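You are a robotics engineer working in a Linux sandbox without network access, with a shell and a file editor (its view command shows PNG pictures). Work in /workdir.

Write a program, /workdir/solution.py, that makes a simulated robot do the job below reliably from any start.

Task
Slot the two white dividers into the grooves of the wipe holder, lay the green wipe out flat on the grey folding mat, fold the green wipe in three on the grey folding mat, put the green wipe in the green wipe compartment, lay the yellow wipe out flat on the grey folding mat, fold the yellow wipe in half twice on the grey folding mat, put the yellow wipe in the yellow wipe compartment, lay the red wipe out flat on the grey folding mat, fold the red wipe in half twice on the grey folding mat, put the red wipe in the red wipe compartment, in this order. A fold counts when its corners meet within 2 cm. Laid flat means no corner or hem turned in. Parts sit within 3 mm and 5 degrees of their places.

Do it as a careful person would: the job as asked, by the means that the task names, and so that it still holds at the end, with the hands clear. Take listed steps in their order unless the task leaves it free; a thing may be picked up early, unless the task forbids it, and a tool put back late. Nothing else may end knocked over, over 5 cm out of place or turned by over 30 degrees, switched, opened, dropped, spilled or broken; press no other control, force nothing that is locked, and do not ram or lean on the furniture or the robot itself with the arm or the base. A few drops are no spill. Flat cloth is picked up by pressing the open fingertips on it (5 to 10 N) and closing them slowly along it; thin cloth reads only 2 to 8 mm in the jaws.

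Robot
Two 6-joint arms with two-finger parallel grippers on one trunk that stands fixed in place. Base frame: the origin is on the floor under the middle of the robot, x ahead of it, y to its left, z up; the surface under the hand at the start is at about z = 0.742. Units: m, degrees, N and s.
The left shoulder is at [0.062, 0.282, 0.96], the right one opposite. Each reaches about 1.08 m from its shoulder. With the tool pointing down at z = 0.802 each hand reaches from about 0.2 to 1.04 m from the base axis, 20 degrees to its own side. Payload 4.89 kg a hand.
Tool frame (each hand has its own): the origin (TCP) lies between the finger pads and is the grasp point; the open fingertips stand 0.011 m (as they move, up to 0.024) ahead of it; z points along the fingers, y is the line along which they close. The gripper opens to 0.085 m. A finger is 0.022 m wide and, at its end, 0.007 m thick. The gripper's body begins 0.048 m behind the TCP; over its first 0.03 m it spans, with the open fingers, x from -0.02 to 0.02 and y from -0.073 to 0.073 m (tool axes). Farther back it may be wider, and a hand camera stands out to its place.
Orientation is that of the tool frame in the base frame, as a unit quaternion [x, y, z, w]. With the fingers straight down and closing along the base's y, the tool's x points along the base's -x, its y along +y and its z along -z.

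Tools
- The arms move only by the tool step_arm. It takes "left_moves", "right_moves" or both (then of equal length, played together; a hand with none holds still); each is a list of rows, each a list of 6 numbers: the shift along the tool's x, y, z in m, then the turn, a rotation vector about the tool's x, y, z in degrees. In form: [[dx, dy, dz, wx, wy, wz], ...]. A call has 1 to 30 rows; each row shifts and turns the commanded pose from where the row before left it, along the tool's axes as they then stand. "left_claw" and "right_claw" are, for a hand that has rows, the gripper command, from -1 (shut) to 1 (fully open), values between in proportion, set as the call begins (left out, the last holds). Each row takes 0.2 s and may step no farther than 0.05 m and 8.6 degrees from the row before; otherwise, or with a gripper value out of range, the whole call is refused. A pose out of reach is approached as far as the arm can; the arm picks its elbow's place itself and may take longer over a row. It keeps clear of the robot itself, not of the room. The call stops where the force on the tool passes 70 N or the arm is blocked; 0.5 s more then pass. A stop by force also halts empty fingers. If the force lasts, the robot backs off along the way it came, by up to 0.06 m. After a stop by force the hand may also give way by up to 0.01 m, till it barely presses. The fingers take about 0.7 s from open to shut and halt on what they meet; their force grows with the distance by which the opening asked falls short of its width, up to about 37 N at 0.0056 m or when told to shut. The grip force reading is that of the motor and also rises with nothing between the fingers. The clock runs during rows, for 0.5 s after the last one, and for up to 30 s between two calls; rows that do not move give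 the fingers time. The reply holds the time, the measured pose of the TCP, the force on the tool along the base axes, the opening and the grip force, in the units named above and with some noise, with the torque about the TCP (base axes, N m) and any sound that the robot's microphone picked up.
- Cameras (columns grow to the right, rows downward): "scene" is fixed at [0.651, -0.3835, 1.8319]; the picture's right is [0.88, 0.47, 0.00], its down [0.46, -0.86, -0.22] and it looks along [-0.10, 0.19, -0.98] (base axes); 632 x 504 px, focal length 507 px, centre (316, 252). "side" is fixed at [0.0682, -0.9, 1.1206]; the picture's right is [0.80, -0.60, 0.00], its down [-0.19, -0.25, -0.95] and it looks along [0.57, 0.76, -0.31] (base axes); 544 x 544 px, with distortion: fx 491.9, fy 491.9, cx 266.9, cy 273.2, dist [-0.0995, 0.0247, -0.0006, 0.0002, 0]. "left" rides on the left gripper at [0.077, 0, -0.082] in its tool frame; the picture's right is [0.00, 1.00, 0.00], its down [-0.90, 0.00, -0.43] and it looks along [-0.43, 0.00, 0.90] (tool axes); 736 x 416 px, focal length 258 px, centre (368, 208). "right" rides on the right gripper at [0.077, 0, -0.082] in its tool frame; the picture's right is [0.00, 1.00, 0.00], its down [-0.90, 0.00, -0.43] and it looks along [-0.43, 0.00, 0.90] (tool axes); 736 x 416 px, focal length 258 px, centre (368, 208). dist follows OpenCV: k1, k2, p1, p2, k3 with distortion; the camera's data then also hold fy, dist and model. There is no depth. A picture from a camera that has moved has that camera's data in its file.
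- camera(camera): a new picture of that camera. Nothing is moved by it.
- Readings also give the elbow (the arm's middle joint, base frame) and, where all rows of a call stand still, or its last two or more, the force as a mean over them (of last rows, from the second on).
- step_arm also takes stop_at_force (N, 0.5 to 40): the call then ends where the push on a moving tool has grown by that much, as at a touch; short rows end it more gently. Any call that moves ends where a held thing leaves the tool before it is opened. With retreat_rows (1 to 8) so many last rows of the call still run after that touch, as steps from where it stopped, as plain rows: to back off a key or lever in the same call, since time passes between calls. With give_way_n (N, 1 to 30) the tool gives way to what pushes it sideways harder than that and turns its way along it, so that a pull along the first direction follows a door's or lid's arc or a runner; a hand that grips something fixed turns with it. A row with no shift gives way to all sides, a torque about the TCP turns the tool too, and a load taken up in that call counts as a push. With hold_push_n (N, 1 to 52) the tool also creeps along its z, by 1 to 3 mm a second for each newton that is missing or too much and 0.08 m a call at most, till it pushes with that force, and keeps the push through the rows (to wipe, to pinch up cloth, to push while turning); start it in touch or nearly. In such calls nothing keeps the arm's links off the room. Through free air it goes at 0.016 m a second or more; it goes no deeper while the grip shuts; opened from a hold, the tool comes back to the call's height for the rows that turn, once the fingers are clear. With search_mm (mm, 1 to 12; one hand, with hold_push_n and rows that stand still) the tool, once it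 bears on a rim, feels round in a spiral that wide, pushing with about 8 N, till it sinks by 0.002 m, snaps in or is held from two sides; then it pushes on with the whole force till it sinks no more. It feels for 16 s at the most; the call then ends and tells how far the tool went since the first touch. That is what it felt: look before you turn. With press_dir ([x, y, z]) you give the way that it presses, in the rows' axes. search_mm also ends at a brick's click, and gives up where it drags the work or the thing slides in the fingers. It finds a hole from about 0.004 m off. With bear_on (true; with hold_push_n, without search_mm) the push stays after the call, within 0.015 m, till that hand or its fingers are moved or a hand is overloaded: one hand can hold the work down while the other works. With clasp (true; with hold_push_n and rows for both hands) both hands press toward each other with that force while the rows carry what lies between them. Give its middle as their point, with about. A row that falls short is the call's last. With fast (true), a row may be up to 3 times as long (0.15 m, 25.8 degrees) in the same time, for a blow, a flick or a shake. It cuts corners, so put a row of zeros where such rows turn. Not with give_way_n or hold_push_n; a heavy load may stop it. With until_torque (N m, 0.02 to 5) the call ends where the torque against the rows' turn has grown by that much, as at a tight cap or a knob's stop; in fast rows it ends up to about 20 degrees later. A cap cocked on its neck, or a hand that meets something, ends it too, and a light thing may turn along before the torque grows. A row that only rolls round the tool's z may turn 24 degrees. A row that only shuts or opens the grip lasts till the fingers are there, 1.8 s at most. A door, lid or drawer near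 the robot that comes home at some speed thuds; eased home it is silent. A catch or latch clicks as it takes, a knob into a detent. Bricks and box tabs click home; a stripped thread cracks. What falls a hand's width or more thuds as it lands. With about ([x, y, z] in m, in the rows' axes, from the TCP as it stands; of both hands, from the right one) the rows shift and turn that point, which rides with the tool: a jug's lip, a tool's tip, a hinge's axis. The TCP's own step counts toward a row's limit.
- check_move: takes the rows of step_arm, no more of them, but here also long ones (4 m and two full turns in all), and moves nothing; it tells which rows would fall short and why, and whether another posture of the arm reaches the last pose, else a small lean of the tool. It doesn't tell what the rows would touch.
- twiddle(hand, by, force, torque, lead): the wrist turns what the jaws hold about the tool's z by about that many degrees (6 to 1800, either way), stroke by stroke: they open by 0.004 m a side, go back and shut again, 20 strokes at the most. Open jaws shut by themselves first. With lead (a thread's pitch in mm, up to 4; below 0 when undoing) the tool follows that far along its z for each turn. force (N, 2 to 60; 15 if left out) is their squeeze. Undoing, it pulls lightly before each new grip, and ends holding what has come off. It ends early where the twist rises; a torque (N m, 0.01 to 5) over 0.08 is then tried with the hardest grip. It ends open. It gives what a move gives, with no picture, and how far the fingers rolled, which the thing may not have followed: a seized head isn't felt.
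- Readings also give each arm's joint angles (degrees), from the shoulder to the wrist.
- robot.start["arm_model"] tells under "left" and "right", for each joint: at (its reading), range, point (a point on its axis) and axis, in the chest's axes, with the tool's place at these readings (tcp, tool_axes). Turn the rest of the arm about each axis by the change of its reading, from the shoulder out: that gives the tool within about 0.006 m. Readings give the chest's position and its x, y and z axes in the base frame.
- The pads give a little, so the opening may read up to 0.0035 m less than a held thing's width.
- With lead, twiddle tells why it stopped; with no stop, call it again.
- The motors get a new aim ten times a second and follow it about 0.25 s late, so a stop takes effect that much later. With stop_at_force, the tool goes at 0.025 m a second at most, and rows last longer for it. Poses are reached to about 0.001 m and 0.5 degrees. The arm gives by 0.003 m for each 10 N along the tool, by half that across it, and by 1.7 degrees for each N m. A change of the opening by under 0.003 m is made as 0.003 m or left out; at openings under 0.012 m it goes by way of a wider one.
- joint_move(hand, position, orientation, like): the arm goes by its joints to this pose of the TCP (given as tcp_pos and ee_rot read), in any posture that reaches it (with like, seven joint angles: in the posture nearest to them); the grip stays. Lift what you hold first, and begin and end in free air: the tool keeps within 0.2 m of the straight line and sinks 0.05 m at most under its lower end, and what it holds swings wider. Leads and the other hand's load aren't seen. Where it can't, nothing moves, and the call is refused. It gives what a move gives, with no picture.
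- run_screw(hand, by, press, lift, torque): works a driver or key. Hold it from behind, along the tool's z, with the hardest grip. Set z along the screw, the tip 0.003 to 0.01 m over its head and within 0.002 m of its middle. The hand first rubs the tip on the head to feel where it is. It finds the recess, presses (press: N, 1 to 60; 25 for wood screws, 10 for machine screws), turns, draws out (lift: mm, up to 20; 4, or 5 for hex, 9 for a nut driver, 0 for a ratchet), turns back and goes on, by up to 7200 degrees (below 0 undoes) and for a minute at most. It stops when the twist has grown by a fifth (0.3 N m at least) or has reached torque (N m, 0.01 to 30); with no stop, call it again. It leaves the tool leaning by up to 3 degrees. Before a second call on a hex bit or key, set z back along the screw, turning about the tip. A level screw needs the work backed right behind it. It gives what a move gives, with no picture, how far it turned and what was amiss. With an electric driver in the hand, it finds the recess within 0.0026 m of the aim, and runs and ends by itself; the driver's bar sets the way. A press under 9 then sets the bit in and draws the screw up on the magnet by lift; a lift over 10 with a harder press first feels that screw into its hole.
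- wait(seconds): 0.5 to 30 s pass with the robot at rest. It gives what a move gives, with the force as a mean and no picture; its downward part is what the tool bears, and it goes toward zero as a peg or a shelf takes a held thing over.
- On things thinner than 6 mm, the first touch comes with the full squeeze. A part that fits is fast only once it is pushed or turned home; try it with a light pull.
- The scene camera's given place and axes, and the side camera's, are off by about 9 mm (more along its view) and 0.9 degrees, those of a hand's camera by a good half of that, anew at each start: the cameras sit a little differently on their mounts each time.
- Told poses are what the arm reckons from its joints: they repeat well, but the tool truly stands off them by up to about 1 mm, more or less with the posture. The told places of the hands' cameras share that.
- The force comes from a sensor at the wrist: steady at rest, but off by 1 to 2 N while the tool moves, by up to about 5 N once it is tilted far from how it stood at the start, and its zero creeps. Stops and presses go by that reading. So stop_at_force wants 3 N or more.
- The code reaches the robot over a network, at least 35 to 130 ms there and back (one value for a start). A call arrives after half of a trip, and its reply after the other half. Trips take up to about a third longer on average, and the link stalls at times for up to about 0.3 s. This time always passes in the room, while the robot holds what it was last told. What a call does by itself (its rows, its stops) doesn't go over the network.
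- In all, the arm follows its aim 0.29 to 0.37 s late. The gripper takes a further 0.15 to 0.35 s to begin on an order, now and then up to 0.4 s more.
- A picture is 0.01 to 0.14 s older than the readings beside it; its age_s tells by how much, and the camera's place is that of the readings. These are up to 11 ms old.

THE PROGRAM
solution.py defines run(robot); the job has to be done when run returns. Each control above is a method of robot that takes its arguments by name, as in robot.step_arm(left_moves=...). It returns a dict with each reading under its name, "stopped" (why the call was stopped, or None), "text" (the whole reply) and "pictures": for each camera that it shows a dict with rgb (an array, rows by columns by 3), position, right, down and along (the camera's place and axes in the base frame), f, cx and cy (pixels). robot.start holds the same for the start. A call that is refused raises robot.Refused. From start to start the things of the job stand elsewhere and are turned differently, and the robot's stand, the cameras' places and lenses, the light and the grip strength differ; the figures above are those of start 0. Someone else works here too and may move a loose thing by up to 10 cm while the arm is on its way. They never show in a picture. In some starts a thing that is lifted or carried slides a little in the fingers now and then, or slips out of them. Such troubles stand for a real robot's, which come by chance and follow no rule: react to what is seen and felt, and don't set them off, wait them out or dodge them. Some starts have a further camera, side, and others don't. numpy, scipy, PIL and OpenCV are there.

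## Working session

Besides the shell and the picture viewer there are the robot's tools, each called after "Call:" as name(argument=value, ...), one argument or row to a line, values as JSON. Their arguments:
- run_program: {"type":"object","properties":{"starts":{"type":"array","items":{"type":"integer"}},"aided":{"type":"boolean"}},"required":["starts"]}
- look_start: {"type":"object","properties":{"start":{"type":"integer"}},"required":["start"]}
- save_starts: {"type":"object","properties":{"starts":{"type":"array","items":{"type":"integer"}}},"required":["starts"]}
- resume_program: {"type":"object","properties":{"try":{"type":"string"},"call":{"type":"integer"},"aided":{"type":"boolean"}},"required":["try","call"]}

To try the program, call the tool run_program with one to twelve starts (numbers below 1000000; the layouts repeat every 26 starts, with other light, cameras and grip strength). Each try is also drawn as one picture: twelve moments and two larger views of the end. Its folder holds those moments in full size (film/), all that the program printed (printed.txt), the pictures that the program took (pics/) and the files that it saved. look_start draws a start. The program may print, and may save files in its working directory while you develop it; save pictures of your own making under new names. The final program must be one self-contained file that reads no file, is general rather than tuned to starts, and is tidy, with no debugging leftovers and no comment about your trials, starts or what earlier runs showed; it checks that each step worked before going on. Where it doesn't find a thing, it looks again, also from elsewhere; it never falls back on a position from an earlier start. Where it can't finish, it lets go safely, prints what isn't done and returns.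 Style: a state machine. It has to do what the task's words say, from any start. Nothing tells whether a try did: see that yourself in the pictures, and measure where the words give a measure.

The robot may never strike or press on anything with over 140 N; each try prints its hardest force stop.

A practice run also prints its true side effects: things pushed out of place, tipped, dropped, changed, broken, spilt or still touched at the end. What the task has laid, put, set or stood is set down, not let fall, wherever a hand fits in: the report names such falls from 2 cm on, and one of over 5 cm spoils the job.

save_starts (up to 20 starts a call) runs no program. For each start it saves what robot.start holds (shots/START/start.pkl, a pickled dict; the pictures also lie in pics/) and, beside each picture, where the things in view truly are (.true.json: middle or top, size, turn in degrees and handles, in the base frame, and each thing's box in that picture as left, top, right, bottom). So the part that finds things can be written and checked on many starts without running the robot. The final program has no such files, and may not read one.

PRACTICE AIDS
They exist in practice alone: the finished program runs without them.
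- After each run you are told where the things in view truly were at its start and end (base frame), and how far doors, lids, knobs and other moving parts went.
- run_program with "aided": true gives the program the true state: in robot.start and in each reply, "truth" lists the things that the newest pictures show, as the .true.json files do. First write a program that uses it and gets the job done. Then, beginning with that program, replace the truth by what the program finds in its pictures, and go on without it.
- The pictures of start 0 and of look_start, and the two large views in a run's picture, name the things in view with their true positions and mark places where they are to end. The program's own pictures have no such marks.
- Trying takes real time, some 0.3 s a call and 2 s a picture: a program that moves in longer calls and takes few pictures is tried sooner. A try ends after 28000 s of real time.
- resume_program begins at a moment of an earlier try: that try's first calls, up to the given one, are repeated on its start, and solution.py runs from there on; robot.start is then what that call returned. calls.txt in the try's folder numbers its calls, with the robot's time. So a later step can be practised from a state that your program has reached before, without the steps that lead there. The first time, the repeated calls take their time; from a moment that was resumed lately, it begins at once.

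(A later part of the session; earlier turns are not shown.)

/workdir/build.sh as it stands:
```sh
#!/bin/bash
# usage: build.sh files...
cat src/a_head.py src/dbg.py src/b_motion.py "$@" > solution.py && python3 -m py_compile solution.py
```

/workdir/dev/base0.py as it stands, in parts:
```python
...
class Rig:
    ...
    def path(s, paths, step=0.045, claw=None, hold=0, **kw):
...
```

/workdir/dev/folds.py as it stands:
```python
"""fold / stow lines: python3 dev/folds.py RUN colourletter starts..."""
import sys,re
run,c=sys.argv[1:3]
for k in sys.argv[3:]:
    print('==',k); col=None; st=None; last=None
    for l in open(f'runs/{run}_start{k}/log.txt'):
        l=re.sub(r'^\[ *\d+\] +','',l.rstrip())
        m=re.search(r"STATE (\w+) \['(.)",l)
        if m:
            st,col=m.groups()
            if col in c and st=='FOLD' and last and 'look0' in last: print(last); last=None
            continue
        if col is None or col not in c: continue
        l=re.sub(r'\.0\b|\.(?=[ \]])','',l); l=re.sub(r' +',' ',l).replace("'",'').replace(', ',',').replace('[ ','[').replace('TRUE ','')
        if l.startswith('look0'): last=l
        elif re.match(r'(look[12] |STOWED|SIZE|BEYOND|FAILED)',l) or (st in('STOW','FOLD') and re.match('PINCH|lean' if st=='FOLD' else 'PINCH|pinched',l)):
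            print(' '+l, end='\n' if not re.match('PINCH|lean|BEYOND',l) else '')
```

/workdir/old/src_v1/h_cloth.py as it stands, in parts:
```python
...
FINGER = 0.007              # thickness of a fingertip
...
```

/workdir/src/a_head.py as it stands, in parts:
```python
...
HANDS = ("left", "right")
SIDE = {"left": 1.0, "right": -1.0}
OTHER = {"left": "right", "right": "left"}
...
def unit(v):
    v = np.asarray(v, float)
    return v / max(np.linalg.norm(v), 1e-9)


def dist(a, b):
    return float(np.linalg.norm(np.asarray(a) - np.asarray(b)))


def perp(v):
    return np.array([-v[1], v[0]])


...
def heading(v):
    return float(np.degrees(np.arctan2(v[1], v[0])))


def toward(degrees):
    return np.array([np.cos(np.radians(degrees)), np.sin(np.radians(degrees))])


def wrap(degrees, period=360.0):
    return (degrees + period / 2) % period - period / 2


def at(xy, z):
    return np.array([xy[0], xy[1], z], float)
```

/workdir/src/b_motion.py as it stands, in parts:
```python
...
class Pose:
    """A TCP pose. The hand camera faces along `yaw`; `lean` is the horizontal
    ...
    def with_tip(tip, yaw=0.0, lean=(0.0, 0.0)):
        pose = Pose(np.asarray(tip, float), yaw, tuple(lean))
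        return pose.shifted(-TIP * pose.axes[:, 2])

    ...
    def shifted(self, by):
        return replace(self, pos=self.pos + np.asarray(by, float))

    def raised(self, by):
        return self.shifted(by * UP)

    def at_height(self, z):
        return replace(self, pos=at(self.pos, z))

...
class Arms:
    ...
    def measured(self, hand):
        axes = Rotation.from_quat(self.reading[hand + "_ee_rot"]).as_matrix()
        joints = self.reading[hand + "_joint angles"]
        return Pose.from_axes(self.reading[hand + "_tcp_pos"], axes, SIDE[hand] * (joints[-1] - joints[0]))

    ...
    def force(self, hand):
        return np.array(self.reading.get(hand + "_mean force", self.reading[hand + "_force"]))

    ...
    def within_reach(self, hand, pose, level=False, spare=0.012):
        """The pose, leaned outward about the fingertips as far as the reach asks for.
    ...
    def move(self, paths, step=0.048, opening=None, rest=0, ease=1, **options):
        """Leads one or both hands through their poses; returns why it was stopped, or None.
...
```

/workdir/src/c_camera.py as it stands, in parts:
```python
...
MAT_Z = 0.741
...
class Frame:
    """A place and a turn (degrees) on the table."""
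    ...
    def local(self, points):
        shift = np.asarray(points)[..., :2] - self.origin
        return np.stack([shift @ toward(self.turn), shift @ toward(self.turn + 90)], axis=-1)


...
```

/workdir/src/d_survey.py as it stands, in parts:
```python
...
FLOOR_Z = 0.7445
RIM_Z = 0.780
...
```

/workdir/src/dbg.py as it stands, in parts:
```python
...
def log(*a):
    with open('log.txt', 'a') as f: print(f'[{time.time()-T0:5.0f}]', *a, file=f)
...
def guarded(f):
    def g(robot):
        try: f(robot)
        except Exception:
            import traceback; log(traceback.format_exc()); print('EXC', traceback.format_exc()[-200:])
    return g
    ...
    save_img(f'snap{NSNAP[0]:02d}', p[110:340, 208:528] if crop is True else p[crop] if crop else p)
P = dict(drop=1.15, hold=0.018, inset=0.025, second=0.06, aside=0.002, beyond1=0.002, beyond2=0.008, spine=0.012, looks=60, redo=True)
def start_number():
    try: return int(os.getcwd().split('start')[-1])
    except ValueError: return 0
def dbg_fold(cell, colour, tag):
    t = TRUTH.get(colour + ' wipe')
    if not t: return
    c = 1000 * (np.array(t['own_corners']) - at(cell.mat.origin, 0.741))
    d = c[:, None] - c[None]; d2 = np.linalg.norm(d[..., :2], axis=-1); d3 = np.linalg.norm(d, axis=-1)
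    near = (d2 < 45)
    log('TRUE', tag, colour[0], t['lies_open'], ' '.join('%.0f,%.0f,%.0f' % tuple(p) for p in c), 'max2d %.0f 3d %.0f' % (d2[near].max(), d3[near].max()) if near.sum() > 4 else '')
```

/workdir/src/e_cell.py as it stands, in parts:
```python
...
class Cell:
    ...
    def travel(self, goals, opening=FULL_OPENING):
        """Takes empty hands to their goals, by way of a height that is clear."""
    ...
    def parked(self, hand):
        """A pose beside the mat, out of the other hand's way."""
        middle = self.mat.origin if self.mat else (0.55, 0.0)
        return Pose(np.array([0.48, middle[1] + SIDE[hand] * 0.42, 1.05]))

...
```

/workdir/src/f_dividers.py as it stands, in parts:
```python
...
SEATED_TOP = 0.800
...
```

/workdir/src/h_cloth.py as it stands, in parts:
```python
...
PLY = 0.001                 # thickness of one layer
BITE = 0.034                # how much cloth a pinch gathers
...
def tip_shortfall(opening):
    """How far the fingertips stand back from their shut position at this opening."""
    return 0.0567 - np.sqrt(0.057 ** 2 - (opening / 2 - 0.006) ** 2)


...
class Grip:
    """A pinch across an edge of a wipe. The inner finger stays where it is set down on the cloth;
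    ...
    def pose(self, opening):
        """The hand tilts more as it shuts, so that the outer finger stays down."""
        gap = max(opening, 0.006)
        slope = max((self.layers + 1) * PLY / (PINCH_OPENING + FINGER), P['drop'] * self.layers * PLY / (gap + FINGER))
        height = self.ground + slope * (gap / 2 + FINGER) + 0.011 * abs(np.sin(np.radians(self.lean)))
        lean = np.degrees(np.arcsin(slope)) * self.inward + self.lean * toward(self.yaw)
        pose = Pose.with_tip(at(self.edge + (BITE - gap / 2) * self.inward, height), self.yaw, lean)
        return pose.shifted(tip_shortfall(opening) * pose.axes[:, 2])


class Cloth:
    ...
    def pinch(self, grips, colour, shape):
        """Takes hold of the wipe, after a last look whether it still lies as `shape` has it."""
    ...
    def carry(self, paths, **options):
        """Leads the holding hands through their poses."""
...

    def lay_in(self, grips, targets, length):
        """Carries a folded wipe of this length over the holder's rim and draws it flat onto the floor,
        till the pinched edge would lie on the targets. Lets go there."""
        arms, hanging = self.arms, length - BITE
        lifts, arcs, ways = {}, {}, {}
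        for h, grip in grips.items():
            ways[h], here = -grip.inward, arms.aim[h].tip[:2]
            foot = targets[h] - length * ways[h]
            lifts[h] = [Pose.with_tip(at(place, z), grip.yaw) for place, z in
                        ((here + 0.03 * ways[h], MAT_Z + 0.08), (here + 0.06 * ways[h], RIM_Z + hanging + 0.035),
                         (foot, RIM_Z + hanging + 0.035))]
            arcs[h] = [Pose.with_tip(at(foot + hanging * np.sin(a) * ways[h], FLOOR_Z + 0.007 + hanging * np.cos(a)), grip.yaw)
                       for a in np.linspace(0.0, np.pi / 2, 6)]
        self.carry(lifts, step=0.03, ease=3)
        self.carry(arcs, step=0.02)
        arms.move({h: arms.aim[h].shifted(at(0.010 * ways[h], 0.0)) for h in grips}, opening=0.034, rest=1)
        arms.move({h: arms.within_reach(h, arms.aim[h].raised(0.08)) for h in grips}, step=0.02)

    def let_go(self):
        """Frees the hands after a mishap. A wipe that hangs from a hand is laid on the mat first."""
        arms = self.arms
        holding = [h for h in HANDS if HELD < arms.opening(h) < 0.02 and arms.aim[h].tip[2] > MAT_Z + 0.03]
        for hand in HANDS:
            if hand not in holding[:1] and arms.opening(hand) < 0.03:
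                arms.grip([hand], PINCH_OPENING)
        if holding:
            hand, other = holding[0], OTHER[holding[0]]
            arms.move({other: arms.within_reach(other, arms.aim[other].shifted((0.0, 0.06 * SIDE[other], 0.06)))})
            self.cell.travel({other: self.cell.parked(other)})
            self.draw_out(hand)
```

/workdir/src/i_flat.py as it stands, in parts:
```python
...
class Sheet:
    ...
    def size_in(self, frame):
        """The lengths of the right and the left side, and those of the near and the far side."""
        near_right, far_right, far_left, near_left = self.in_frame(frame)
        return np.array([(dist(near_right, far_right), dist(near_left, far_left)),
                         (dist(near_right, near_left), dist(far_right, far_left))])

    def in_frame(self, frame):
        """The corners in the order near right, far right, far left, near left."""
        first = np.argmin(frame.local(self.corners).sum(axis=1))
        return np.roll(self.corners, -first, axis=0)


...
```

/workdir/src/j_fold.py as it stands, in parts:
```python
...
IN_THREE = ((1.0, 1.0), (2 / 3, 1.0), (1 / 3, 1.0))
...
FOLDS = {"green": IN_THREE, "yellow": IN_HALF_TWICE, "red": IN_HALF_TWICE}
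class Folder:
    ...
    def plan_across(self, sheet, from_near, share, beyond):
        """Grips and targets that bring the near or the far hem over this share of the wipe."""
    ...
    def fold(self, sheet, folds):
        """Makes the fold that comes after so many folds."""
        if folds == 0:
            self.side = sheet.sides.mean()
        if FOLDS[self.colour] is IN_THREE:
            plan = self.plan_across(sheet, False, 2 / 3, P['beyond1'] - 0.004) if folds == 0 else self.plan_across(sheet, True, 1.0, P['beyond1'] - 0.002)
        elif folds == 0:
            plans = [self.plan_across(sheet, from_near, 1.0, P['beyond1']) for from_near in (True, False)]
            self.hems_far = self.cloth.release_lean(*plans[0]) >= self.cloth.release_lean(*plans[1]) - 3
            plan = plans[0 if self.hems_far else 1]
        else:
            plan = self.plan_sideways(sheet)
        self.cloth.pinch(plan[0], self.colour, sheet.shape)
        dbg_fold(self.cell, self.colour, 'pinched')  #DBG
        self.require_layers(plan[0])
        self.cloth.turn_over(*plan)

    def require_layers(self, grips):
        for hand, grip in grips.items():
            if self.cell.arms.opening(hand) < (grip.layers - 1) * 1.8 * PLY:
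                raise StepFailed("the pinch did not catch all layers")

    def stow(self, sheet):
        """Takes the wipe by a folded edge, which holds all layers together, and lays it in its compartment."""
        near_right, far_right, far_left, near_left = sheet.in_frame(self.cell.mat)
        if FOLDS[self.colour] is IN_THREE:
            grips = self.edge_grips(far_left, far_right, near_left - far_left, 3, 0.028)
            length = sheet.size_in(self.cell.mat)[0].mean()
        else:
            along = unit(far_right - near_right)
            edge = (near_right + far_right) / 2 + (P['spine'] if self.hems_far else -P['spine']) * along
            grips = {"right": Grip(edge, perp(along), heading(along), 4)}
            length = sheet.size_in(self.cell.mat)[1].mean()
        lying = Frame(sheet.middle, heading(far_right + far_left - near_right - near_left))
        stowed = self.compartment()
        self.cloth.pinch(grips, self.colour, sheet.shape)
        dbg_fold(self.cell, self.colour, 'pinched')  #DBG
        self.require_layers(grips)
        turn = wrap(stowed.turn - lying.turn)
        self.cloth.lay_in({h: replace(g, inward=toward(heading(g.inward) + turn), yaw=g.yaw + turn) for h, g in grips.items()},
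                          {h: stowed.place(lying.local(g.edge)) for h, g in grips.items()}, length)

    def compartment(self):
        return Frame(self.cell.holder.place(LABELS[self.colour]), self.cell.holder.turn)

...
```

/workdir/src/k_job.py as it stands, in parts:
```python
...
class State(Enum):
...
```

```bash
cd /workdir && cp -r src old/src_v2 && python3 - <<'EOF'
import re
p='src/h_cloth.py'; s=open(p).read()
a=s.index('    def lay_in(self'); b=s.index('    def let_go(self)')
s=s[:a]+'''    def crease(self, hand, start, end, inward, layers):
        """Presses down the fold that runs from start to end."""
        arms, count = self.arms, int(np.ceil(dist(start, end) / 0.11))
        opening = dist(start, end) / (2 * count) - FINGER
        yaw = wrap(heading(inward), 180)
        for k in range(count):
            place = start + (k + 0.5) / count * (end - start) + (P['cover'] - 0.011) * inward
            pose = Pose.with_tip(at(place, MAT_Z + (layers - 3) * PLY - tip_shortfall(opening)), yaw)
            above, pose = (arms.within_reach(hand, p, level=True) for p in (pose.raised(0.04), pose))
            if k == 0:
                self.cell.travel({hand: above, OTHER[hand]: self.cell.parked(OTHER[hand])}, opening=opening)
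            else:
                arms.move({hand: above})
            arms.move({hand: pose}, stop_at_force=8)
            log('CREASE', round(1000 * (arms.measured(hand).tip[2] + tip_shortfall(opening) - MAT_Z), 1), arms.force(hand))  #DBG
            arms.move({hand: above})

    def lay_in(self, hand, grip, target, length):
        """Hangs a folded wipe of this length into a compartment and draws it flat onto the floor,
        till the pinched edge would lie on the target."""
        way, here, hanging = -grip.inward, self.arms.aim[hand].tip[:2], length - BITE
        foot = target - length * way

        def poses(*places):
            return {hand: [Pose.with_tip(at(place, z), grip.yaw) for place, z in places]}

        high = RIM_Z + hanging + 0.03
        self.carry(poses((here + 0.03 * way, MAT_Z + 0.08), (here + 0.06 * way, high), (foot + 0.07 * way, high)), step=0.03, ease=3)
        dbg_hang(self, hand, 'high')  #DBG
        self.carry(poses((foot + 0.07 * way, FLOOR_Z + hanging + 0.012)), step=0.02)
        dbg_hang(self, hand, 'low')  #DBG
        self.carry(poses((foot + P['back'] * way, FLOOR_Z + hanging + 0.012)), step=0.02)
        dbg_hang(self, hand, 'back')  #DBG
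        self.carry(poses(*[(foot + (P['back'] + (hanging - P['back']) * np.sin(a)) * way, FLOOR_Z + 0.007 + hanging * np.cos(a))
                           for a in np.linspace(0.0, np.pi / 2, 6)[1:]]), step=0.02)
        dbg_hang(self, hand, 'laid')  #DBG
        self.release({hand: way})

    def lift_in(self, grips, targets):
        """Carries a strip level between both hands and sets it down on the holder's floor."""
        paths = {}
        for h, grip in grips.items():
            here = replace(grip, edge=self.arms.aim[h].tip[:2], ground=MAT_Z)
            there = replace(grip, edge=targets[h], ground=FLOOR_Z + 0.002).pose(0.0)
            paths[h] = [self.arms.aim[h].at_height(SEATED_TOP + 0.08), there.at_height(SEATED_TOP + 0.08), there]
        self.carry({h: path[:2] for h, path in paths.items()}, step=0.03, ease=3)
        dbg_hang(self, 'right', 'high')  #DBG
        self.carry({h: path[2:] for h, path in paths.items()}, step=0.02, ease=2)
        dbg_hang(self, 'right', 'laid')  #DBG
        self.release({h: -grip.inward for h, grip in grips.items()})

    def release(self, outward):
        arms = self.arms
        arms.move({h: arms.aim[h].shifted(at(0.010 * way, 0.0)) for h, way in outward.items()}, opening=0.034, rest=1)
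        arms.move({h: arms.within_reach(h, arms.aim[h].raised(0.08)) for h in outward}, step=0.02)

'''+s[b:]
s=s.replace("            here = replace(grip, edge=self.arms.aim[h].tip[:2], ground=MAT_Z)\n","")
s=s.replace("P['drop'] * self.layers * PLY / (gap + FINGER))","(self.layers > 1) * P['drop'] * self.layers * PLY / (gap + FINGER))")
open(p,'w').write(s)

p='src/j_fold.py'; s=open(p).read()
s=s.replace("self.plan_across(sheet, True, 1.0, P['beyond1'] - 0.002)","self.plan_across(sheet, True, 1.0, P['beyond3'])")
a=s.index('    def stow(self'); b=s.index('    def compartment(self)')
s=s[:a]+'''    def crease(self, sheet, folds):
        """Presses down the fold that was made last."""
        near_right, far_right, far_left, near_left = sheet.in_frame(self.cell.mat)
        if FOLDS[self.colour] is IN_THREE:
            hand, layers, (start, end) = "left", folds + 1, (far_right, far_left) if folds == 1 else (near_right, near_left)
        elif folds == 1:
            hand, layers, (start, end) = "left", 2, (near_right, near_left) if self.hems_far else (far_right, far_left)
        else:
            hand, layers, (start, end) = "left", 4, (near_right, far_right)
        inward = perp(unit(end - start))
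        self.cloth.crease(hand, start, end, inward * np.sign(inward @ (sheet.middle - start)), layers)

    def stow(self, sheet):
        """Takes up the wipe where all its layers hold together, and lays it in its compartment."""
        near_right, far_right, far_left, near_left = sheet.in_frame(self.cell.mat)
        if FOLDS[self.colour] is IN_THREE:
            ends = {"left": (near_left + far_left) / 2, "right": (near_right + far_right) / 2}
            leftward = unit(ends["left"] - ends["right"])
            grips = {h: Grip(ends[h], -SIDE[h] * leftward, heading(leftward) - 90, 3) for h in HANDS}
        else:
            along = unit(far_right - near_right)
            edge = (near_right + far_right) / 2 + (P['spine'] if self.hems_far else -P['spine']) * along
            grips = {"right": Grip(edge, perp(along), heading(along), 4)}
        lying = Frame(sheet.middle, heading(far_right + far_left - near_right - near_left))
        stowed = self.compartment()
        self.cloth.pinch(grips, self.colour, sheet.shape)
        dbg_fold(self.cell, self.colour, 'pinched')  #DBG
        self.require_layers(grips)
        turn = wrap(stowed.turn - lying.turn)
        targets = {h: stowed.place(lying.local(g.edge)) for h, g in grips.items()}
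        grips = {h: replace(g, inward=toward(heading(g.inward) + turn), yaw=g.yaw + turn) for h, g in grips.items()}
        if len(grips) == 2:
            self.cloth.lift_in(grips, targets)
        else:
            self.cloth.lay_in("right", grips["right"], targets["right"], sheet.size_in(self.cell.mat)[1].mean())

'''+s[b:]
s=s.replace("< (grip.layers - 1) * 1.8 * PLY:","< (grip.layers - 1) * P['least'] * PLY:")
open(p,'w').write(s)

p='src/dbg.py'; s=open(p).read()
s=s.replace("beyond2=0.008,","beyond2=0.0, beyond3=0.010, cover=0.008, back=0.03, least=1.8,")
s+='''def dbg_hang(cloth, hand, tag):
    tip = cloth.arms.measured(hand).tip
    for t in cloth.arms.reading.get('truth') or []:
        if t['name'].endswith('wipe') and t['name'][:-5] == P.get('colour'):
            log('HANG', tag, ' '.join('%.0f,%.0f,%.0f' % tuple(p) for p in 1000 * (np.array(t['own_corners']) - tip)))
'''
open(p,'w').write(s)
EOF
cat > dev/one.py <<'EOF'

class OneJob(Job):
    def next_thing(self):
        self.slots = []
        P['colour'] = self.colours[0] if self.colours else None
        return Job.next_thing(self)
    def inspect_wipe(self):
        state = Job.inspect_wipe(self)
        if self.folds and self.previous is State.FOLD and P['crease']:
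            self.folder.crease(self.sheet, self.folds)
            log('CREASED')
            state = Job.inspect_wipe(self)
        return state
def run(robot):
    k = start_number()
    P['redo'] = False; LIMITS[State.INSPECT_WIPE] = (14, State.INSPECT_WIPE); P['least'] = 1.0
    job = OneJob(robot)
    job.colours, P['crease'], P['cover'] = PLAN[k]
    job.run()
run = guarded(run)
EOF
cat > dev/plan.py <<'EOF'
PLAN = {9: (['green'], True, 0.008), 3: (['green'], True, 0.02), 1: (['red'], True, 0.008), 22: (['red'], True, 0.02), 4: (['yellow'], True, 0.008), 5: (['red'], True, 0.02)}
EOF
sed -i "s/'(look\[12\] |STOWED|SIZE|BEYOND|FAILED)'/'(look[12] |STOWED|SIZE|BEYOND|FAILED|HANG|CREASE )'/; s/re.match('PINCH|lean|BEYOND',l)/re.match('PINCH|lean|BEYOND|CREASE|look[12]',l)/" dev/folds.py
./build.sh src/[c-k]_*.py dev/plan.py dev/one.py
```

```text
(no output)
```

Call:
run_program(
  starts=[9,3,1,22,4,5],
  aided=true,
)

```text
start 9: the program ran to its end; ended at 417 s after 235 calls; force stops 0; side effects: none; picture: runs/025_start9/film.png
truly, at the start (base frame, m): white divider middle [0.851, -0.315, 0.78], turned -90.0 degrees; white divider middle [0.895, -0.315, 0.78], turned -90.0 degrees; green wipe middle [0.945, 0.1, 0.756], its own corners [[0.969, 0.131, 0.741], [0.907, 0.194, 0.763], [0.848, 0.034, 0.741], [0.963, -0.002, 0.745]], 31% lying open; grey folding mat top [0.638, 0.045, 0.741], turned -90.0 degrees; green wipe compartment top [0.744, -0.323, 0.744], turned -90.0 degrees; yellow wipe middle [0.548, 0.394, 0.756], its own corners [[0.52, 0.358, 0.741], [0.583, 0.293, 0.75], [0.608, 0.481, 0.741], [0.471, 0.508, 0.744]], 36% lying open; yellow wipe compartment top [0.582, -0.237, 0.744], turned -90.0 degrees;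 red wipe middle [0.806, 0.421, 0.756], its own corners [[0.778, 0.449, 0.741], [0.701, 0.412, 0.753], [0.884, 0.385, 0.742], [0.916, 0.487, 0.746]], 35% lying open; red wipe compartment top [0.582, -0.409, 0.744], turned -90.0 degrees
truly, at the end (base frame, m): white divider middle [0.851, -0.315, 0.78], turned -90.0 degrees; white divider middle [0.895, -0.315, 0.78], turned -90.0 degrees; green wipe middle [0.74, -0.345, 0.749], its own corners [[0.792, -0.47, 0.767], [0.764, -0.21, 0.766], [0.709, -0.221, 0.747], [0.706, -0.477, 0.756]], 35% lying open; grey folding mat top [0.638, 0.045, 0.741], turned -90.0 degrees; green wipe compartment top [0.744, -0.323, 0.744], turned -90.0 degrees; yellow wipe middle [0.548, 0.394, 0.756], its own corners [[0.52, 0.358, 0.741], [0.583, 0.293, 0.75], [0.608, 0.481, 0.741], [0.471, 0.508, 0.744]], 36% lying open; yellow wipe compartment top [0.582, -0.237, 0.744], turned -90.0 degrees; red wipe middle [0.806, 0.421, 0.756], its own corners [[0.778, 0.449, 0.741], [0.701, 0.412, 0.753], [0.884, 0.385, 0.742], [0.916, 0.487, 0.746]], 35% lying open; red wipe compartment top [0.582, -0.409, 0.744], turned -90.0 degrees
draw out: the pinch did not catch the wipe
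Done.

start 3: the program ran to its end; ended at 354 s after 218 calls; force stops 1, the hardest at 70 N; side effects: none; picture: runs/025_start3/film.png
truly, at the start (base frame, m): white divider middle [0.851, -0.365, 0.78], turned -90.0 degrees; white divider middle [0.895, -0.365, 0.78], turned -90.0 degrees; green wipe middle [0.965, 0.05, 0.755], its own corners [[0.987, 0.089, 0.741], [0.927, 0.143, 0.749], [0.958, -0.041, 0.741], [1.034, -0.049, 0.743]], 30% lying open; grey folding mat top [0.638, -0.005, 0.741], turned -90.0 degrees; green wipe compartment top [0.744, -0.373, 0.744], turned -90.0 degrees; yellow wipe middle [0.571, 0.346, 0.757], its own corners [[0.56, 0.313, 0.741], [0.637, 0.269, 0.752], [0.578, 0.431, 0.741], [0.498, 0.413, 0.741]], 34% lying open; yellow wipe compartment top [0.582, -0.287, 0.744], turned -90.0 degrees; red wipe middle [0.848, 0.358, 0.757], its own corners [[0.817, 0.393, 0.741], [0.754, 0.327, 0.765], [0.925, 0.272, 0.741], [0.938, 0.363, 0.741]], 29% lying open; red wipe compartment top [0.582, -0.459, 0.744], turned -90.0 degrees
truly, at the end (base frame, m): white divider middle [0.851, -0.365, 0.78], turned -90.0 degrees; white divider middle [0.895, -0.365, 0.78], turned -90.0 degrees; green wipe middle [0.707, 0.0, 0.76], its own corners [[0.657, 0.131, 0.742], [0.712, 0.032, 0.744], [0.688, -0.129, 0.743], [0.683, -0.012, 0.742]], 26% lying open; grey folding mat top [0.638, -0.005, 0.741], turned -90.0 degrees; green wipe compartment top [0.744, -0.373, 0.744], turned -90.0 degrees; yellow wipe middle [0.571, 0.346, 0.757], its own corners [[0.56, 0.313, 0.741], [0.637, 0.269, 0.752], [0.578, 0.431, 0.741], [0.498, 0.413, 0.741]], 34% lying open; yellow wipe compartment top [0.582, -0.287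, 0.744], turned -90.0 degrees; red wipe middle [0.848, 0.358, 0.757], its own corners [[0.817, 0.393, 0.741], [0.754, 0.327, 0.765], [0.925, 0.272, 0.741], [0.938, 0.363, 0.741]], 29% lying open; red wipe compartment top [0.582, -0.459, 0.744], turned -90.0 degrees
spread: the wipe slipped from the fingers
letting go: the wipe slipped from the fingers
spread: the wipe slipped from the fingers
letting go: the wipe slipped from the fingers
spread: the wipe slipped from the fingers
letting go: the wipe slipped from the fingers
draw out: the wipe slipped from the fingers
spread: the wipe slipped from the fingers
spread: the wipe slipped from the fingers
spread: the wipe slipped from the fingers
letting go: the wipe slipped from the fingers
spread: the wipe slipped from the fingers
letting go: the wipe slipped from the fingers
draw out: a hand met something on its way
letting go: the wipe slipped from the fingers
spread: the wipe slipped from the fingers
letting go: the wipe slipped from the fingers
spread: the wipe slipped from the fingers
letting go: the wipe slipped from the fingers
spread: the wipe slipped from the fingers
letting go: the wipe slipped from the fingers
Not done: the green wipe

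start 1: the program ran to its end; ended at 427 s after 238 calls; force stops 1, the hardest at 70 N; side effects: none; picture: runs/025_start1/film.png
truly, at the start (base frame, m): white divider middle [0.751, -0.365, 0.78], turned -90.0 degrees; white divider middle [0.795, -0.365, 0.78], turned -90.0 degrees; green wipe middle [0.838, 0.109, 0.756], its own corners [[0.867, 0.136, 0.741], [0.816, 0.205, 0.761], [0.777, 0.029, 0.741], [0.871, 0.015, 0.743]], 26% lying open; grey folding mat top [0.538, -0.005, 0.741], turned -90.0 degrees; green wipe compartment top [0.644, -0.373, 0.744], turned -90.0 degrees; yellow wipe middle [0.483, 0.298, 0.756], its own corners [[0.459, 0.273, 0.741], [0.521, 0.205, 0.758], [0.55, 0.387, 0.741], [0.451, 0.408, 0.742]], 30% lying open; yellow wipe compartment top [0.482, -0.287, 0.744], turned -90.0 degrees; red wipe middle [0.72, 0.34, 0.755], its own corners [[0.682, 0.363, 0.741], [0.62, 0.293, 0.756], [0.81, 0.3, 0.741], [0.819, 0.416, 0.742]], 33% lying open; red wipe compartment top [0.482, -0.459, 0.744], turned -90.0 degrees
truly, at the end (base frame, m): white divider middle [0.751, -0.365, 0.78], turned -90.0 degrees; white divider middle [0.795, -0.365, 0.78], turned -90.0 degrees; green wipe middle [0.838, 0.109, 0.756], its own corners [[0.867, 0.136, 0.741], [0.816, 0.205, 0.761], [0.777, 0.029, 0.741], [0.871, 0.015, 0.743]], 26% lying open; grey folding mat top [0.538, -0.005, 0.741], turned -90.0 degrees; green wipe compartment top [0.644, -0.373, 0.744], turned -90.0 degrees; yellow wipe middle [0.483, 0.298, 0.756], its own corners [[0.459, 0.273, 0.741], [0.521, 0.205, 0.758], [0.55, 0.387, 0.741], [0.451, 0.408, 0.742]], 30% lying open; yellow wipe compartment top [0.482, -0.287, 0.744], turned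 -90.0 degrees; red wipe middle [0.549, 0.024, 0.744], its own corners [[0.683, -0.106, 0.742], [0.41, -0.1, 0.743], [0.42, 0.095, 0.745], [0.673, 0.077, 0.761]], 81% lying open; red wipe compartment top [0.482, -0.459, 0.744], turned -90.0 degrees
Not done: the red wipe

start 22: the program ran to its end; ended at 211 s after 128 calls; force stops 0; side effects: none; picture: runs/025_start22/film.png
truly, at the start (base frame, m): white divider middle [0.701, -0.365, 0.78], turned -90.0 degrees; white divider middle [0.745, -0.365, 0.78], turned -90.0 degrees; green wipe middle [0.773, 0.044, 0.754], its own corners [[0.785, 0.085, 0.741], [0.719, 0.136, 0.751], [0.746, -0.054, 0.741], [0.843, -0.058, 0.743]], 34% lying open; grey folding mat top [0.488, -0.005, 0.741], turned -90.0 degrees; green wipe compartment top [0.594, -0.373, 0.744], turned -90.0 degrees; yellow wipe middle [0.43, 0.308, 0.756], its own corners [[0.41, 0.272, 0.741], [0.478, 0.209, 0.756], [0.455, 0.411, 0.741], [0.35, 0.363, 0.742]], 28% lying open; yellow wipe compartment top [0.432, -0.287, 0.744], turned -90.0 degrees; red wipe middle [0.723, 0.383, 0.755], its own corners [[0.694, 0.367, 0.741], [0.645, 0.306, 0.748], [0.828, 0.4, 0.741], [0.799, 0.49, 0.742]], 35% lying open; red wipe compartment top [0.432, -0.459, 0.744], turned -90.0 degrees
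truly, at the end (base frame, m): white divider middle [0.701, -0.365, 0.78], turned -90.0 degrees; white divider middle [0.745, -0.365, 0.78], turned -90.0 degrees; green wipe middle [0.773, 0.044, 0.754], its own corners [[0.785, 0.085, 0.741], [0.719, 0.136, 0.751], [0.746, -0.054, 0.741], [0.843, -0.058, 0.743]], 34% lying open; grey folding mat top [0.488, -0.005, 0.741], turned -90.0 degrees; green wipe compartment top [0.594, -0.373, 0.744], turned -90.0 degrees; yellow wipe middle [0.43, 0.308, 0.756], its own corners [[0.41, 0.272, 0.741], [0.478, 0.209, 0.756], [0.455, 0.411, 0.741], [0.35, 0.363, 0.742]], 28% lying open; yellow wipe compartment top [0.432, -0.287, 0.744], turned -90.0 degrees; red wipe middle [0.424, -0.473, 0.752], its own corners [[0.462, -0.445, 0.746], [0.484, -0.413, 0.775], [0.487, -0.479, 0.745], [0.489, -0.469, 0.745]], 23% lying open; red wipe compartment top [0.432, -0.459, 0.744], turned -90.0 degrees
Done.

start 4: the program ran to its end; ended at 205 s after 129 calls; force stops 0; side effects: none; picture: runs/025_start4/film.png
truly, at the start (base frame, m): white divider middle [0.851, -0.365, 0.78], turned -90.0 degrees; white divider middle [0.895, -0.365, 0.78], turned -90.0 degrees; green wipe middle [0.926, 0.122, 0.756], its own corners [[0.944, 0.152, 0.741], [0.904, 0.22, 0.745], [0.907, 0.028, 0.741], [1.003, 0.082, 0.743]], 28% lying open; grey folding mat top [0.638, -0.005, 0.741], turned -90.0 degrees; green wipe compartment top [0.744, -0.373, 0.744], turned -90.0 degrees; yellow wipe middle [0.618, 0.359, 0.757], its own corners [[0.591, 0.321, 0.741], [0.641, 0.243, 0.759], [0.625, 0.437, 0.741], [0.573, 0.446, 0.741]], 35% lying open; yellow wipe compartment top [0.582, -0.287, 0.744], turned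 -90.0 degrees; red wipe middle [0.82, 0.34, 0.755], its own corners [[0.782, 0.363, 0.741], [0.72, 0.293, 0.756], [0.91, 0.3, 0.741], [0.919, 0.416, 0.742]], 33% lying open; red wipe compartment top [0.582, -0.459, 0.744], turned -90.0 degrees
truly, at the end (base frame, m): white divider middle [0.851, -0.365, 0.78], turned -90.0 degrees; white divider middle [0.895, -0.365, 0.78], turned -90.0 degrees; green wipe middle [0.926, 0.122, 0.756], its own corners [[0.944, 0.152, 0.741], [0.904, 0.22, 0.745], [0.907, 0.028, 0.741], [1.003, 0.082, 0.743]], 28% lying open; grey folding mat top [0.638, -0.005, 0.741], turned -90.0 degrees; green wipe compartment top [0.744, -0.373, 0.744], turned -90.0 degrees; yellow wipe middle [0.577, -0.309, 0.752], its own corners [[0.517, -0.292, 0.745], [0.526, -0.277, 0.745], [0.511, -0.242, 0.749], [0.509, -0.26, 0.764]], 24% lying open; yellow wipe compartment top [0.582, -0.287, 0.744], turned -90.0 degrees; red wipe middle [0.82, 0.34, 0.755], its own corners [[0.782, 0.363, 0.741], [0.72, 0.293, 0.756], [0.91, 0.3, 0.741], [0.919, 0.416, 0.742]], 33% lying open; red wipe compartment top [0.582, -0.459, 0.744], turned -90.0 degrees
Done.

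start 5: the program ran to its end; ended at 207 s after 128 calls; force stops 0; side effects: none; picture: runs/025_start5/film.png
truly, at the start (base frame, m): white divider middle [0.801, -0.365, 0.78], turned -90.0 degrees; white divider middle [0.845, -0.365, 0.78], turned -90.0 degrees; green wipe middle [0.883, 0.09, 0.757], its own corners [[0.896, 0.126, 0.741], [0.83, 0.182, 0.761], [0.881, -0.026, 0.75], [0.893, 0.008, 0.741]], 28% lying open; grey folding mat top [0.588, -0.005, 0.741], turned -90.0 degrees; green wipe compartment top [0.694, -0.373, 0.744], turned -90.0 degrees; yellow wipe middle [0.545, 0.321, 0.755], its own corners [[0.543, 0.292, 0.741], [0.601, 0.228, 0.755], [0.515, 0.383, 0.743], [0.524, 0.403, 0.741]], 26% lying open; yellow wipe compartment top [0.532, -0.287, 0.744], turned -90.0 degrees; red wipe middle [0.814, 0.385, 0.754], its own corners [[0.773, 0.41, 0.741], [0.715, 0.346, 0.751], [0.909, 0.335, 0.741], [0.929, 0.454, 0.743]], 33% lying open; red wipe compartment top [0.532, -0.459, 0.744], turned -90.0 degrees
truly, at the end (base frame, m): white divider middle [0.801, -0.365, 0.78], turned -90.0 degrees; white divider middle [0.845, -0.365, 0.78], turned -90.0 degrees; green wipe middle [0.883, 0.09, 0.757], its own corners [[0.896, 0.126, 0.741], [0.83, 0.182, 0.761], [0.881, -0.026, 0.75], [0.893, 0.008, 0.741]], 28% lying open; grey folding mat top [0.588, -0.005, 0.741], turned -90.0 degrees; green wipe compartment top [0.694, -0.373, 0.744], turned -90.0 degrees; yellow wipe middle [0.545, 0.321, 0.755], its own corners [[0.543, 0.292, 0.741], [0.601, 0.228, 0.755], [0.515, 0.383, 0.743], [0.524, 0.403, 0.741]], 26% lying open; yellow wipe compartment top [0.532, -0.287, 0.744], turned -90.0 degrees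; red wipe middle [0.526, -0.483, 0.753], its own corners [[0.468, -0.506, 0.745], [0.466, -0.423, 0.761], [0.473, -0.413, 0.759], [0.466, -0.421, 0.745]], 24% lying open; red wipe compartment top [0.532, -0.459, 0.744], turned -90.0 degrees
Done.
```

```bash
cd /workdir; python3 dev/folds.py 025 gyr 9 3 1 22 4 5 | cut -c1-260
```

```text
== 9
 FAILED the pinch did not catch the wipe
look0 g 0.99 -144,-126,1 -144,148,1 119,149,17 129,-123,9
 PINCH [(l,1,0,0.0036),(r,1,0,0.002)] lean 45 look1 g 0.71 -144,-125,1 -144,148,1 -36,147,4 -39,-120,7 SIZE 1 [[12,10],[0,3]] miss [5 3 1 4] dent [0 0 2 3]
 CREASE 1.9 [1.2 0.2 1.8] CREASE 2.1 [0.7 0.3 1.3] CREASE 2 [0.4 0.1 1.2] look1 g 0.72 -144,-125,1 -144,148,1 -34,148,3 -38,-120,7 SIZE 1 [[11,10],[0,3]] miss [5 3 1 4] dent [0 0 2 3]
 PINCH [(l,1,0,0.0027),(r,1,0,0.0027)] lean 39 look2 g 0.35 45,-122,22 30,145,17 -34,148,3 -36,-120,9 SIZE 2 [[-1,2],[11,3]] miss [5 3 2 2] dent [0 1 1 1]
 CREASE 3.4 [0.4 -0.4 1.4] CREASE 2.8 [0 -0.2 2.4] CREASE 2.4 [-0.6 -0.8 4.3] look2 g 0.35 42,-125,21 20,142,16 -37,146,3 -35,-121,8 SIZE 2 [[3,8],[-1,5]] miss [4 7 5 3] dent [1 2 1 1]
 PINCH [(l,3,0,0.0036),(r,3,0,0.004)] pinched g 0.31 37,-118,33 23,128,22 -29,130,7 -33,-110,17
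 HANG high 43,-4,30 16,221,8 -37,226,-5 -30,-15,10
 HANG laid 44,-14,28 18,226,17 -37,219,-1 -32,-15,12
 STOWED g 0.35 154,-516,26 126,-256,25 71,-267,6 68,-523,15
 BEYOND -3 [-3 -24] SIZE 2 [[-0,-1],[11,2]] miss [5 3 4 11] dent [1 2 3 1]
== 3
 FAILED the wipe slipped from the fingers
 FAILED the wipe slipped from the fingers
 FAILED the wipe slipped from the fingers
 FAILED the wipe slipped from the fingers
 FAILED the wipe slipped from the fingers
 FAILED the wipe slipped from the fingers
 FAILED the wipe slipped from the fingers
 FAILED the wipe slipped from the fingers
 FAILED a hand met something on its way
 FAILED the wipe slipped from the fingers
 FAILED the wipe slipped from the fingers
 FAILED the wipe slipped from the fingers
== 1
look0 r 0.98 -145,-119,1 -136,155,3 134,147,12 127,-125,13
 PINCH [(l,1,1,0.0025),(r,1,1,0.0025)] lean 45 look1 r 0.51 114,-126,17 131,147,10 139,147,8 127,-126,12 max2d 13 3d 14 SIZE 1 [[4,3],[5,4]] miss [4 2 3 5] dent [1 3 1 1]
 CREASE 1.9 [1.4 -0.2 6.4] CREASE 2.2 [-0.1 0.8 1.7] CREASE 2.5 [0.4 -0.2 1.6] look1 r 0.51 114,-126,17 131,147,10 139,147,8 127,-126,12 max2d 13 3d 14 SIZE 1 [[4,3],[5,4]] miss [4 3 4 5] dent [1 3 2 1]
 PINCH [(l,2,0,0.0029)] lean 45 look2 r 0.33 108,157,7 131,146,11 139,147,8 164,-16,1 max2d 33 3d 33 SIZE 2 [[64,2],[-42,104]] miss [8 -3 35 12] dent [6 7 9 3]
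 SIZE 1 [[64,2],[-181,-35]] miss [8 -3 35 12] dent [6 7 9 3]
== 22
look0 r 0.98 -145,-118,1 131,-121,4 129,151,7 -139,158,5
 PINCH [(l,1,1,0.0027),(r,1,1,0.0023)] lean 45 look1 r 0.5 113,-124,19 130,-123,4 131,151,5 120,151,20 max2d 17 3d 23 SIZE 1 [[4,2],[2,6]] miss [2 6 7 3] dent [1 3 1 1]
 CREASE 2.8 [0 0.7 2.6] CREASE 2.5 [0.1 0.1 1.9] CREASE 2.7 [-0.2 0.2 2.3] look1 r 0.5 113,-124,19 130,-123,4 131,151,5 119,151,20 max2d 17 3d 23 SIZE 1 [[4,3],[2,6]] miss [3 5 6 3] dent [1 2 1 1]
 PINCH [(l,2,0,0.0067)] lean 45 look2 r 0.26 110,155,4 129,132,34 131,151,2 124,151,17 max2d 30 3d 42 SIZE 2 [[7,9],[6,2]] miss [4 3 12 5] dent [0 3 2 1]
 CREASE 6.8 [-0.8 0.1 3.2] CREASE 5.4 [0 0.5 3.3] look2 r 0.27 110,154,4 129,132,34 131,151,2 124,151,17 max2d 29 3d 42 SIZE 2 [[5,10],[5,5]] miss [4 4 13 5] dent [0 3 1 1]
 PINCH [(r,4,0,0.004)] pinched r 0.24 106,160,4 128,132,33 132,154,1 122,158,16 max2d 36 3d 46
 HANG high 38,-6,-127 50,28,-89 55,-14,-126 49,5,-127
 HANG low 34,-9,-122 51,25,-90 55,-18,-122 47,0,-122
 HANG back 34,-35,-116 53,17,-92 55,-40,-122 54,-31,-122
 HANG laid 21,53,-7 43,82,24 45,18,-8 48,29,-8
 STOWED r 0.23 -26,-440,5 -4,-408,34 -1,-474,4 1,-464,4 max2d 42 3d 48
 BEYOND 0 [-10 -12] SIZE 2 [[-5,7],[-4,-18]] miss [14 8 -2 6] dent [5 3 2 3]
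== 4
look0 y 1 -141,151,1 130,149,11 135,-126,10 -138,-121,1
 PINCH [(l,1,0,0.0037),(r,1,0,0.0016)] lean 45 look1 y 0.5 -141,152,1 -139,150,12 -139,-121,14 -141,-124,1 max2d 4 3d 13 SIZE 1 [[-1,-8],[-2,9]] miss [1 7 2 2] dent [1 1 1 1]
 CREASE 10.2 [-0.1 -0.1 0 ] CREASE 2.4 [-0.7 0.2 6 ] CREASE 3.3 [0.6 -1.4 2 ] look1 y 0.5 -137,152,1 -129,150,6 -140,-126,7 -140,-124,1 max2d 8 3d 10 SIZE 1 [[2,1],[6,-1]] miss [8 7 6 4] dent [2 1 1 2]
 PINCH [(l,2,0,0.0044)] lean 45 look2 y 0.26 -137,152,1 -133,153,4 -131,148,28 -123,137,29 max2d 21 3d 35 SIZE 2 [[5,0],[4,1]] miss [5 3 5 2] dent [1 1 1 1]
 CREASE 5.9 [0.8 -0.2 3.1] CREASE 5.6 [-0.1 -0.5 2.4] look2 y 0.26 -137,152,1 -133,153,4 -131,148,28 -123,137,29 max2d 21 3d 35 SIZE 2 [[5,1],[5,2]] miss [5 3 5 3] dent [1 1 1 1]
 PINCH [(r,4,0,0.0037)] pinched y 0.24 -137,153,1 -133,158,3 -137,147,23 -136,128,24 max2d 30 3d 37
 HANG high -47,-13,-135 -37,4,-137 -55,16,-110 -56,26,-84
 HANG low -44,-16,-117 -35,2,-120 -55,15,-109 -56,25,-83
 HANG back -47,-49,-111 -37,-33,-118 -55,19,-108 -56,30,-83
 HANG laid -52,36,-8 -43,51,-8 -59,85,-3 -61,64,11
 STOWED y 0.24 -120,-287,4 -111,-272,4 -126,-237,8 -128,-255,23 max2d 38 3d 38
 BEYOND 6 [-2 -20] SIZE 2 [[-1,13],[-1,-2]] miss [4 -0 15 9] dent [1 9 7 2]
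== 5
look0 r 1 -144,141,1 -144,-134,1 127,-131,15 133,142,3
 PINCH [(l,1,0,0.0048),(r,1,0,0.0021)] lean 45 look1 r 0.52 -146,141,2 -144,-135,1 -136,-133,3 -141,132,8 max2d 10 3d 12 SIZE 1 [[1,0],[2,4]] miss [3 3 2 2] dent [1 0 1 1]
 CREASE 1.9 [-0.7 0.1 1.9] CREASE 1.7 [-0.4 0.4 1.8] CREASE 2.1 [-0.4 -0.3 1.7] look1 r 0.52 -146,141,2 -144,-135,1 -136,-133,3 -141,132,8 max2d 10 3d 12 SIZE 1 [[1,1],[2,4]] miss [4 3 2 2] dent [1 1 1 0]
 PINCH [(l,2,0,0.0044)] lean 45 look2 r 0.26 -146,141,1 -135,139,29 -132,147,19 -144,133,4 max2d 18 3d 30 SIZE 2 [[6,4],[2,4]] miss [2 5 2 8] dent [1 0 1 1]
 CREASE 4.8 [-1.2 -0.4 7.5] CREASE 5.7 [-0.8 0 2.8] look2 r 0.27 -146,141,2 -134,140,29 -131,147,19 -144,133,4 max2d 19 3d 30 SIZE 2 [[5,5],[6,3]] miss [3 5 1 8] dent [1 0 2 0]
 PINCH [(r,4,0,0.0071)] pinched r 0.24 -146,141,1 -135,142,26 -130,151,17 -143,137,4 max2d 19 3d 27
 HANG high -65,-25,-112 -47,24,-100 -47,12,-121 -61,-2,-110
 HANG low -64,-24,-112 -47,23,-100 -45,12,-121 -59,-1,-111
 HANG back -65,-24,-113 -47,22,-101 -47,8,-121 -60,-4,-112
 HANG laid -50,-11,-10 -56,70,9 -50,82,2 -56,73,-10
 STOWED r 0.24 -119,-502,4 -121,-419,20 -114,-409,18 -121,-417,4 max2d 12 3d 18
 BEYOND 8 [-3 -22] SIZE 2 [[3,2],[5,-6]] miss [12 7 4 7] dent [4 1 2 6]
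```

```bash
cd /workdir && grep -E 'PINCH|FAILED|CHOICE|width|t=' runs/025_start3/log.txt | sed -E 's/^\[ *[0-9]+\] +//; s/\([0-9.]+s, real [0-9.]+\) //; s/ e[0-9]+ F/ F/g' | grep -B7 FAILED | head -42 | cut -c1-200; grep -h PINCH runs/025_start3/log.txt | cut -c15- | tr '\n' ' '
```

```text
t=82.5 l [0.754, 0.1516, 0.7646] F[-1.0, 1.2, 8.5] o0.0395 r [0.7832, -0.0839, 0.7649] F[-1.3, -0.1, 9.2] o0.0395 {'hold_push_n': 7.0}  
t=84.0 l [0.7468, 0.1487, 0.7663] F[-1.2, -0.7, 7.4] o0.0263 r [0.7767, -0.0844, 0.7667] F[-0.1, 1.4, 8.3] o0.0263 {'hold_push_n': 7.0}  
t=86.1 l [0.742, 0.1463, 0.7669] F[-0.2, 1.3, 9.6] o0.0129 r [0.7716, -0.0853, 0.7676] F[1.8, -0.2, 9.1] o0.0129 {'hold_push_n': 7.0}  
t=87.6 l [0.739, 0.1442, 0.7671] F[0.5, 2.1, 8.3] o0.0031 r [0.7678, -0.0852, 0.7677] F[3.7, 0.1, 8.1] o0.0084 {'hold_push_n': 7.0}  
t=88.6 l [0.739, 0.1442, 0.7671] F[0.9, 2.0, 8.7] o0.0031 r [0.7678, -0.0852, 0.7678] F[3.3, 0.2, 8.2] o0.0084   
PINCH [('l', 1, 0, 0.0031), ('r', 1, 0, 0.0084)]
t=91.0 l [0.6579, 0.1319, 0.9318] F[1.9, -5.4, -4.3] o0.0025 r [0.6754, -0.0927, 0.9349] F[0.1, 0.3, -0.2] o0.0  stopped in row 7 (right hand): the held thing left the tool; the commanded pose is now 
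FAILED the wipe slipped from the fingers
--
t=106.6 l [0.7504, 0.121, 0.7657] F[0.0, 2.0, 8.2] o0.0395 r [0.7378, -0.0737, 0.7666] F[-1.1, -2.1, 7.7] o0.0395 {'hold_push_n': 7.0}  
t=108.2 l [0.7437, 0.1227, 0.7671] F[-0.3, 0.5, 8.9] o0.0263 r [0.731, -0.072, 0.768] F[-4.1, -0.3, 8.6] o0.0255 {'hold_push_n': 7.0}  
t=109.8 l [0.7387, 0.1238, 0.768] F[2.5, 0.2, 7.9] o0.012 r [0.7264, -0.0703, 0.7688] F[2.1, 0.4, 7.6] o0.0123 {'hold_push_n': 7.0}  
t=111.3 l [0.7354, 0.1243, 0.7679] F[4.0, 0.1, 7.7] o0.0025 r [0.7241, -0.071, 0.7697] F[8.9, -1.9, 7.6] o0.0059 {'hold_push_n': 7.0}  
t=112.3 l [0.7355, 0.1243, 0.7678] F[3.0, -0.4, 8.3] o0.0025 r [0.7241, -0.071, 0.7697] F[8.8, -1.5, 7.3] o0.0059   
PINCH [('l', 1, 9, 0.0025), ('r', 1, 9, 0.0059)]
t=113.8 l [0.728, 0.1231, 0.848] F[0.4, 0.2, 0.2] o0.0025 r [0.7159, -0.0708, 0.8484] F[-0.6, -0.3, 0.9] o0.0  stopped in row 4 (right hand): the held thing left the tool; the commanded pose is now th
FAILED the wipe slipped from the fingers
--
t=130.2 l [0.7935, 0.1284, 0.7643] F[-0.1, 1.5, 7.2] o0.04 r [0.7344, -0.0652, 0.7657] F[-1.0, -1.8, 8.7] o0.04 {'hold_push_n': 7.0}  
t=131.7 l [0.7895, 0.1277, 0.766] F[3.8, 1.7, 9.3] o0.0269 r [0.7289, -0.0619, 0.7668] F[1.6, -1.1, 7.2] o0.0263 {'hold_push_n': 7.0}  
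t=133.5 l [0.7791, 0.1239, 0.7665] F[-1.3, 1.3, 8.6] o0.0129 r [0.7261, -0.0608, 0.7686] F[7.9, -4.5, 8.3] o0.0137 {'hold_push_n': 7.0}  
t=135.3 l [0.7774, 0.123, 0.7668] F[-3.8, 0.6, 9.5] o0.0059 r [0.7219, -0.0593, 0.77] F[13.4, -7.7, 8.9] o0.0025 {'hold_push_n': 7.0}  
t=136.2 l [0.7771, 0.1227, 0.7669] F[-4.4, -0.3, 9.8] o0.0036 r [0.7219, -0.0593, 0.77] F[13.6, -8.0, 9.1] o0.0025   
PINCH [('l', 1, 4, 0.0036), ('r', 1, 4, 0.0025)]
t=138.1 l [0.73, 0.121, 0.8986] F[0.1, -0.2, 0.2] o0.0031 r [0.6809, -0.0634, 0.9005] F[-0.8, 0.4, 0.3] o0.0  stopped in row 6 (right hand): the held thing left the tool; the commanded pose is now the
FAILED the wipe slipped from the fingers
--
t=153.8 l [0.7795, 0.0758, 0.7658] F[-2.3, 2.6, 8.3] o0.0392 {'hold_push_n': 7.0}  
t=155.4 l [0.7756, 0.0728, 0.7672] F[0.4, 2.7, 7.7] o0.026 {'hold_push_n': 7.0}  
t=156.9 l [0.7713, 0.067, 0.7677] F[1.2, 2.4, 8.2] o0.0123 {'hold_push_n': 7.0}  
t=158.7 l [0.7678, 0.0644, 0.7676] F[-0.8, 2.5, 8.6] o0.0031 {'hold_push_n': 7.0}  
t=159.6 l [0.7678, 0.0644, 0.7676] F[-1.0, 2.1, 8.5] o0.0031   
PINCH [('l', 0, 0, 0.0031)]
t=162.4 l [0.6879, 0.0141, 1.1011] F[0.2, 0.6, -0.5] o0.0  stopped in row 11 (left hand): the held thing left the tool; the commanded pose is now the measured one 
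FAILED the wipe slipped from the fingers
--
t=171.9 l [0.6461, -0.055, 0.7669] F[-0.7, 2.6, 4.6] o0.0395 r [0.7463, -0.1572, 0.7676] F[-2.7, 1.1, 3.9] o0.0392 {'hold_push_n': 7.0}  
t=173.4 l [0.6493, -0.0498, 0.7677] F[-1.1, -1.7, 4.8] o0.0249 r [0.7527, -0.1585, 0.7686] F[-5.4, 0.3, 4.5] o0.0269 {'hold_push_n': 7.0}  
t=175.1 l [0.6548, -0.0444, 0.7682] F[-1.2, 0.0, 5.9] o0.0123 r [0.7595, -0.1576, 0.7687] F[-5.7, -0.9, 6.1] o0.0129 {'hold_push_n': 7.0}  
t=176.8 l [0.6585, -0.0417, 0.7682] F[0.0, 0.7, 8.0] o0.0028 r [0.762, -0.1573, 0.7684] F[-6.2, -1.9, 6.5] o0.0048 {'hold_push_n': 7.0}  
t=177.7 l [0.6585, -0.0417, 0.7682] F[0.4, 0.8, 7.9] o0.0028 r [0.762, -0.1573, 0.7684] F[-6.7, -2.5, 6.7] o0.0048   
PINCH [('l', 1, 25, 0.0028), ('r', 1, 25, 0.0048)]
[('l', 2, 21, 0.0036)] [('l', 1, 12, 0.0053), ('r', 1, 12, 0.0067)] [('l', 1, 0, 0.0031), ('r', 1, 0, 0.0084)] [('l', 1, 9, 0.0025), ('r', 1, 9, 0.0059)] [('l', 1, 4, 0.0036), ('r', 1, 4, 0.0025)] [('l', 0, 0, 0.0031)] [('l', 1, 25, 0.0028), ('r', 1, 25, 0.0048)] [('l', 1, 23, 0.0073), ('r', 1, 23, 0.0045)] [('l', 1, 0, 0.0064), ('r', 1, 0, 0.0081)] [('l', 1, 4, 0.0059), ('r', 1, 4, 0.0059)] [('l', 0, 0, 0.0036)] [('l', 1, 0, 0.0039), ('r', 1, 0, 0.0039)] [('l', 1, 0, 0.0028), ('r', 1, 0, 0.0025)] [('l', 1, 8, 0.0025), ('r', 1, 8, 0.0028)] 
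```

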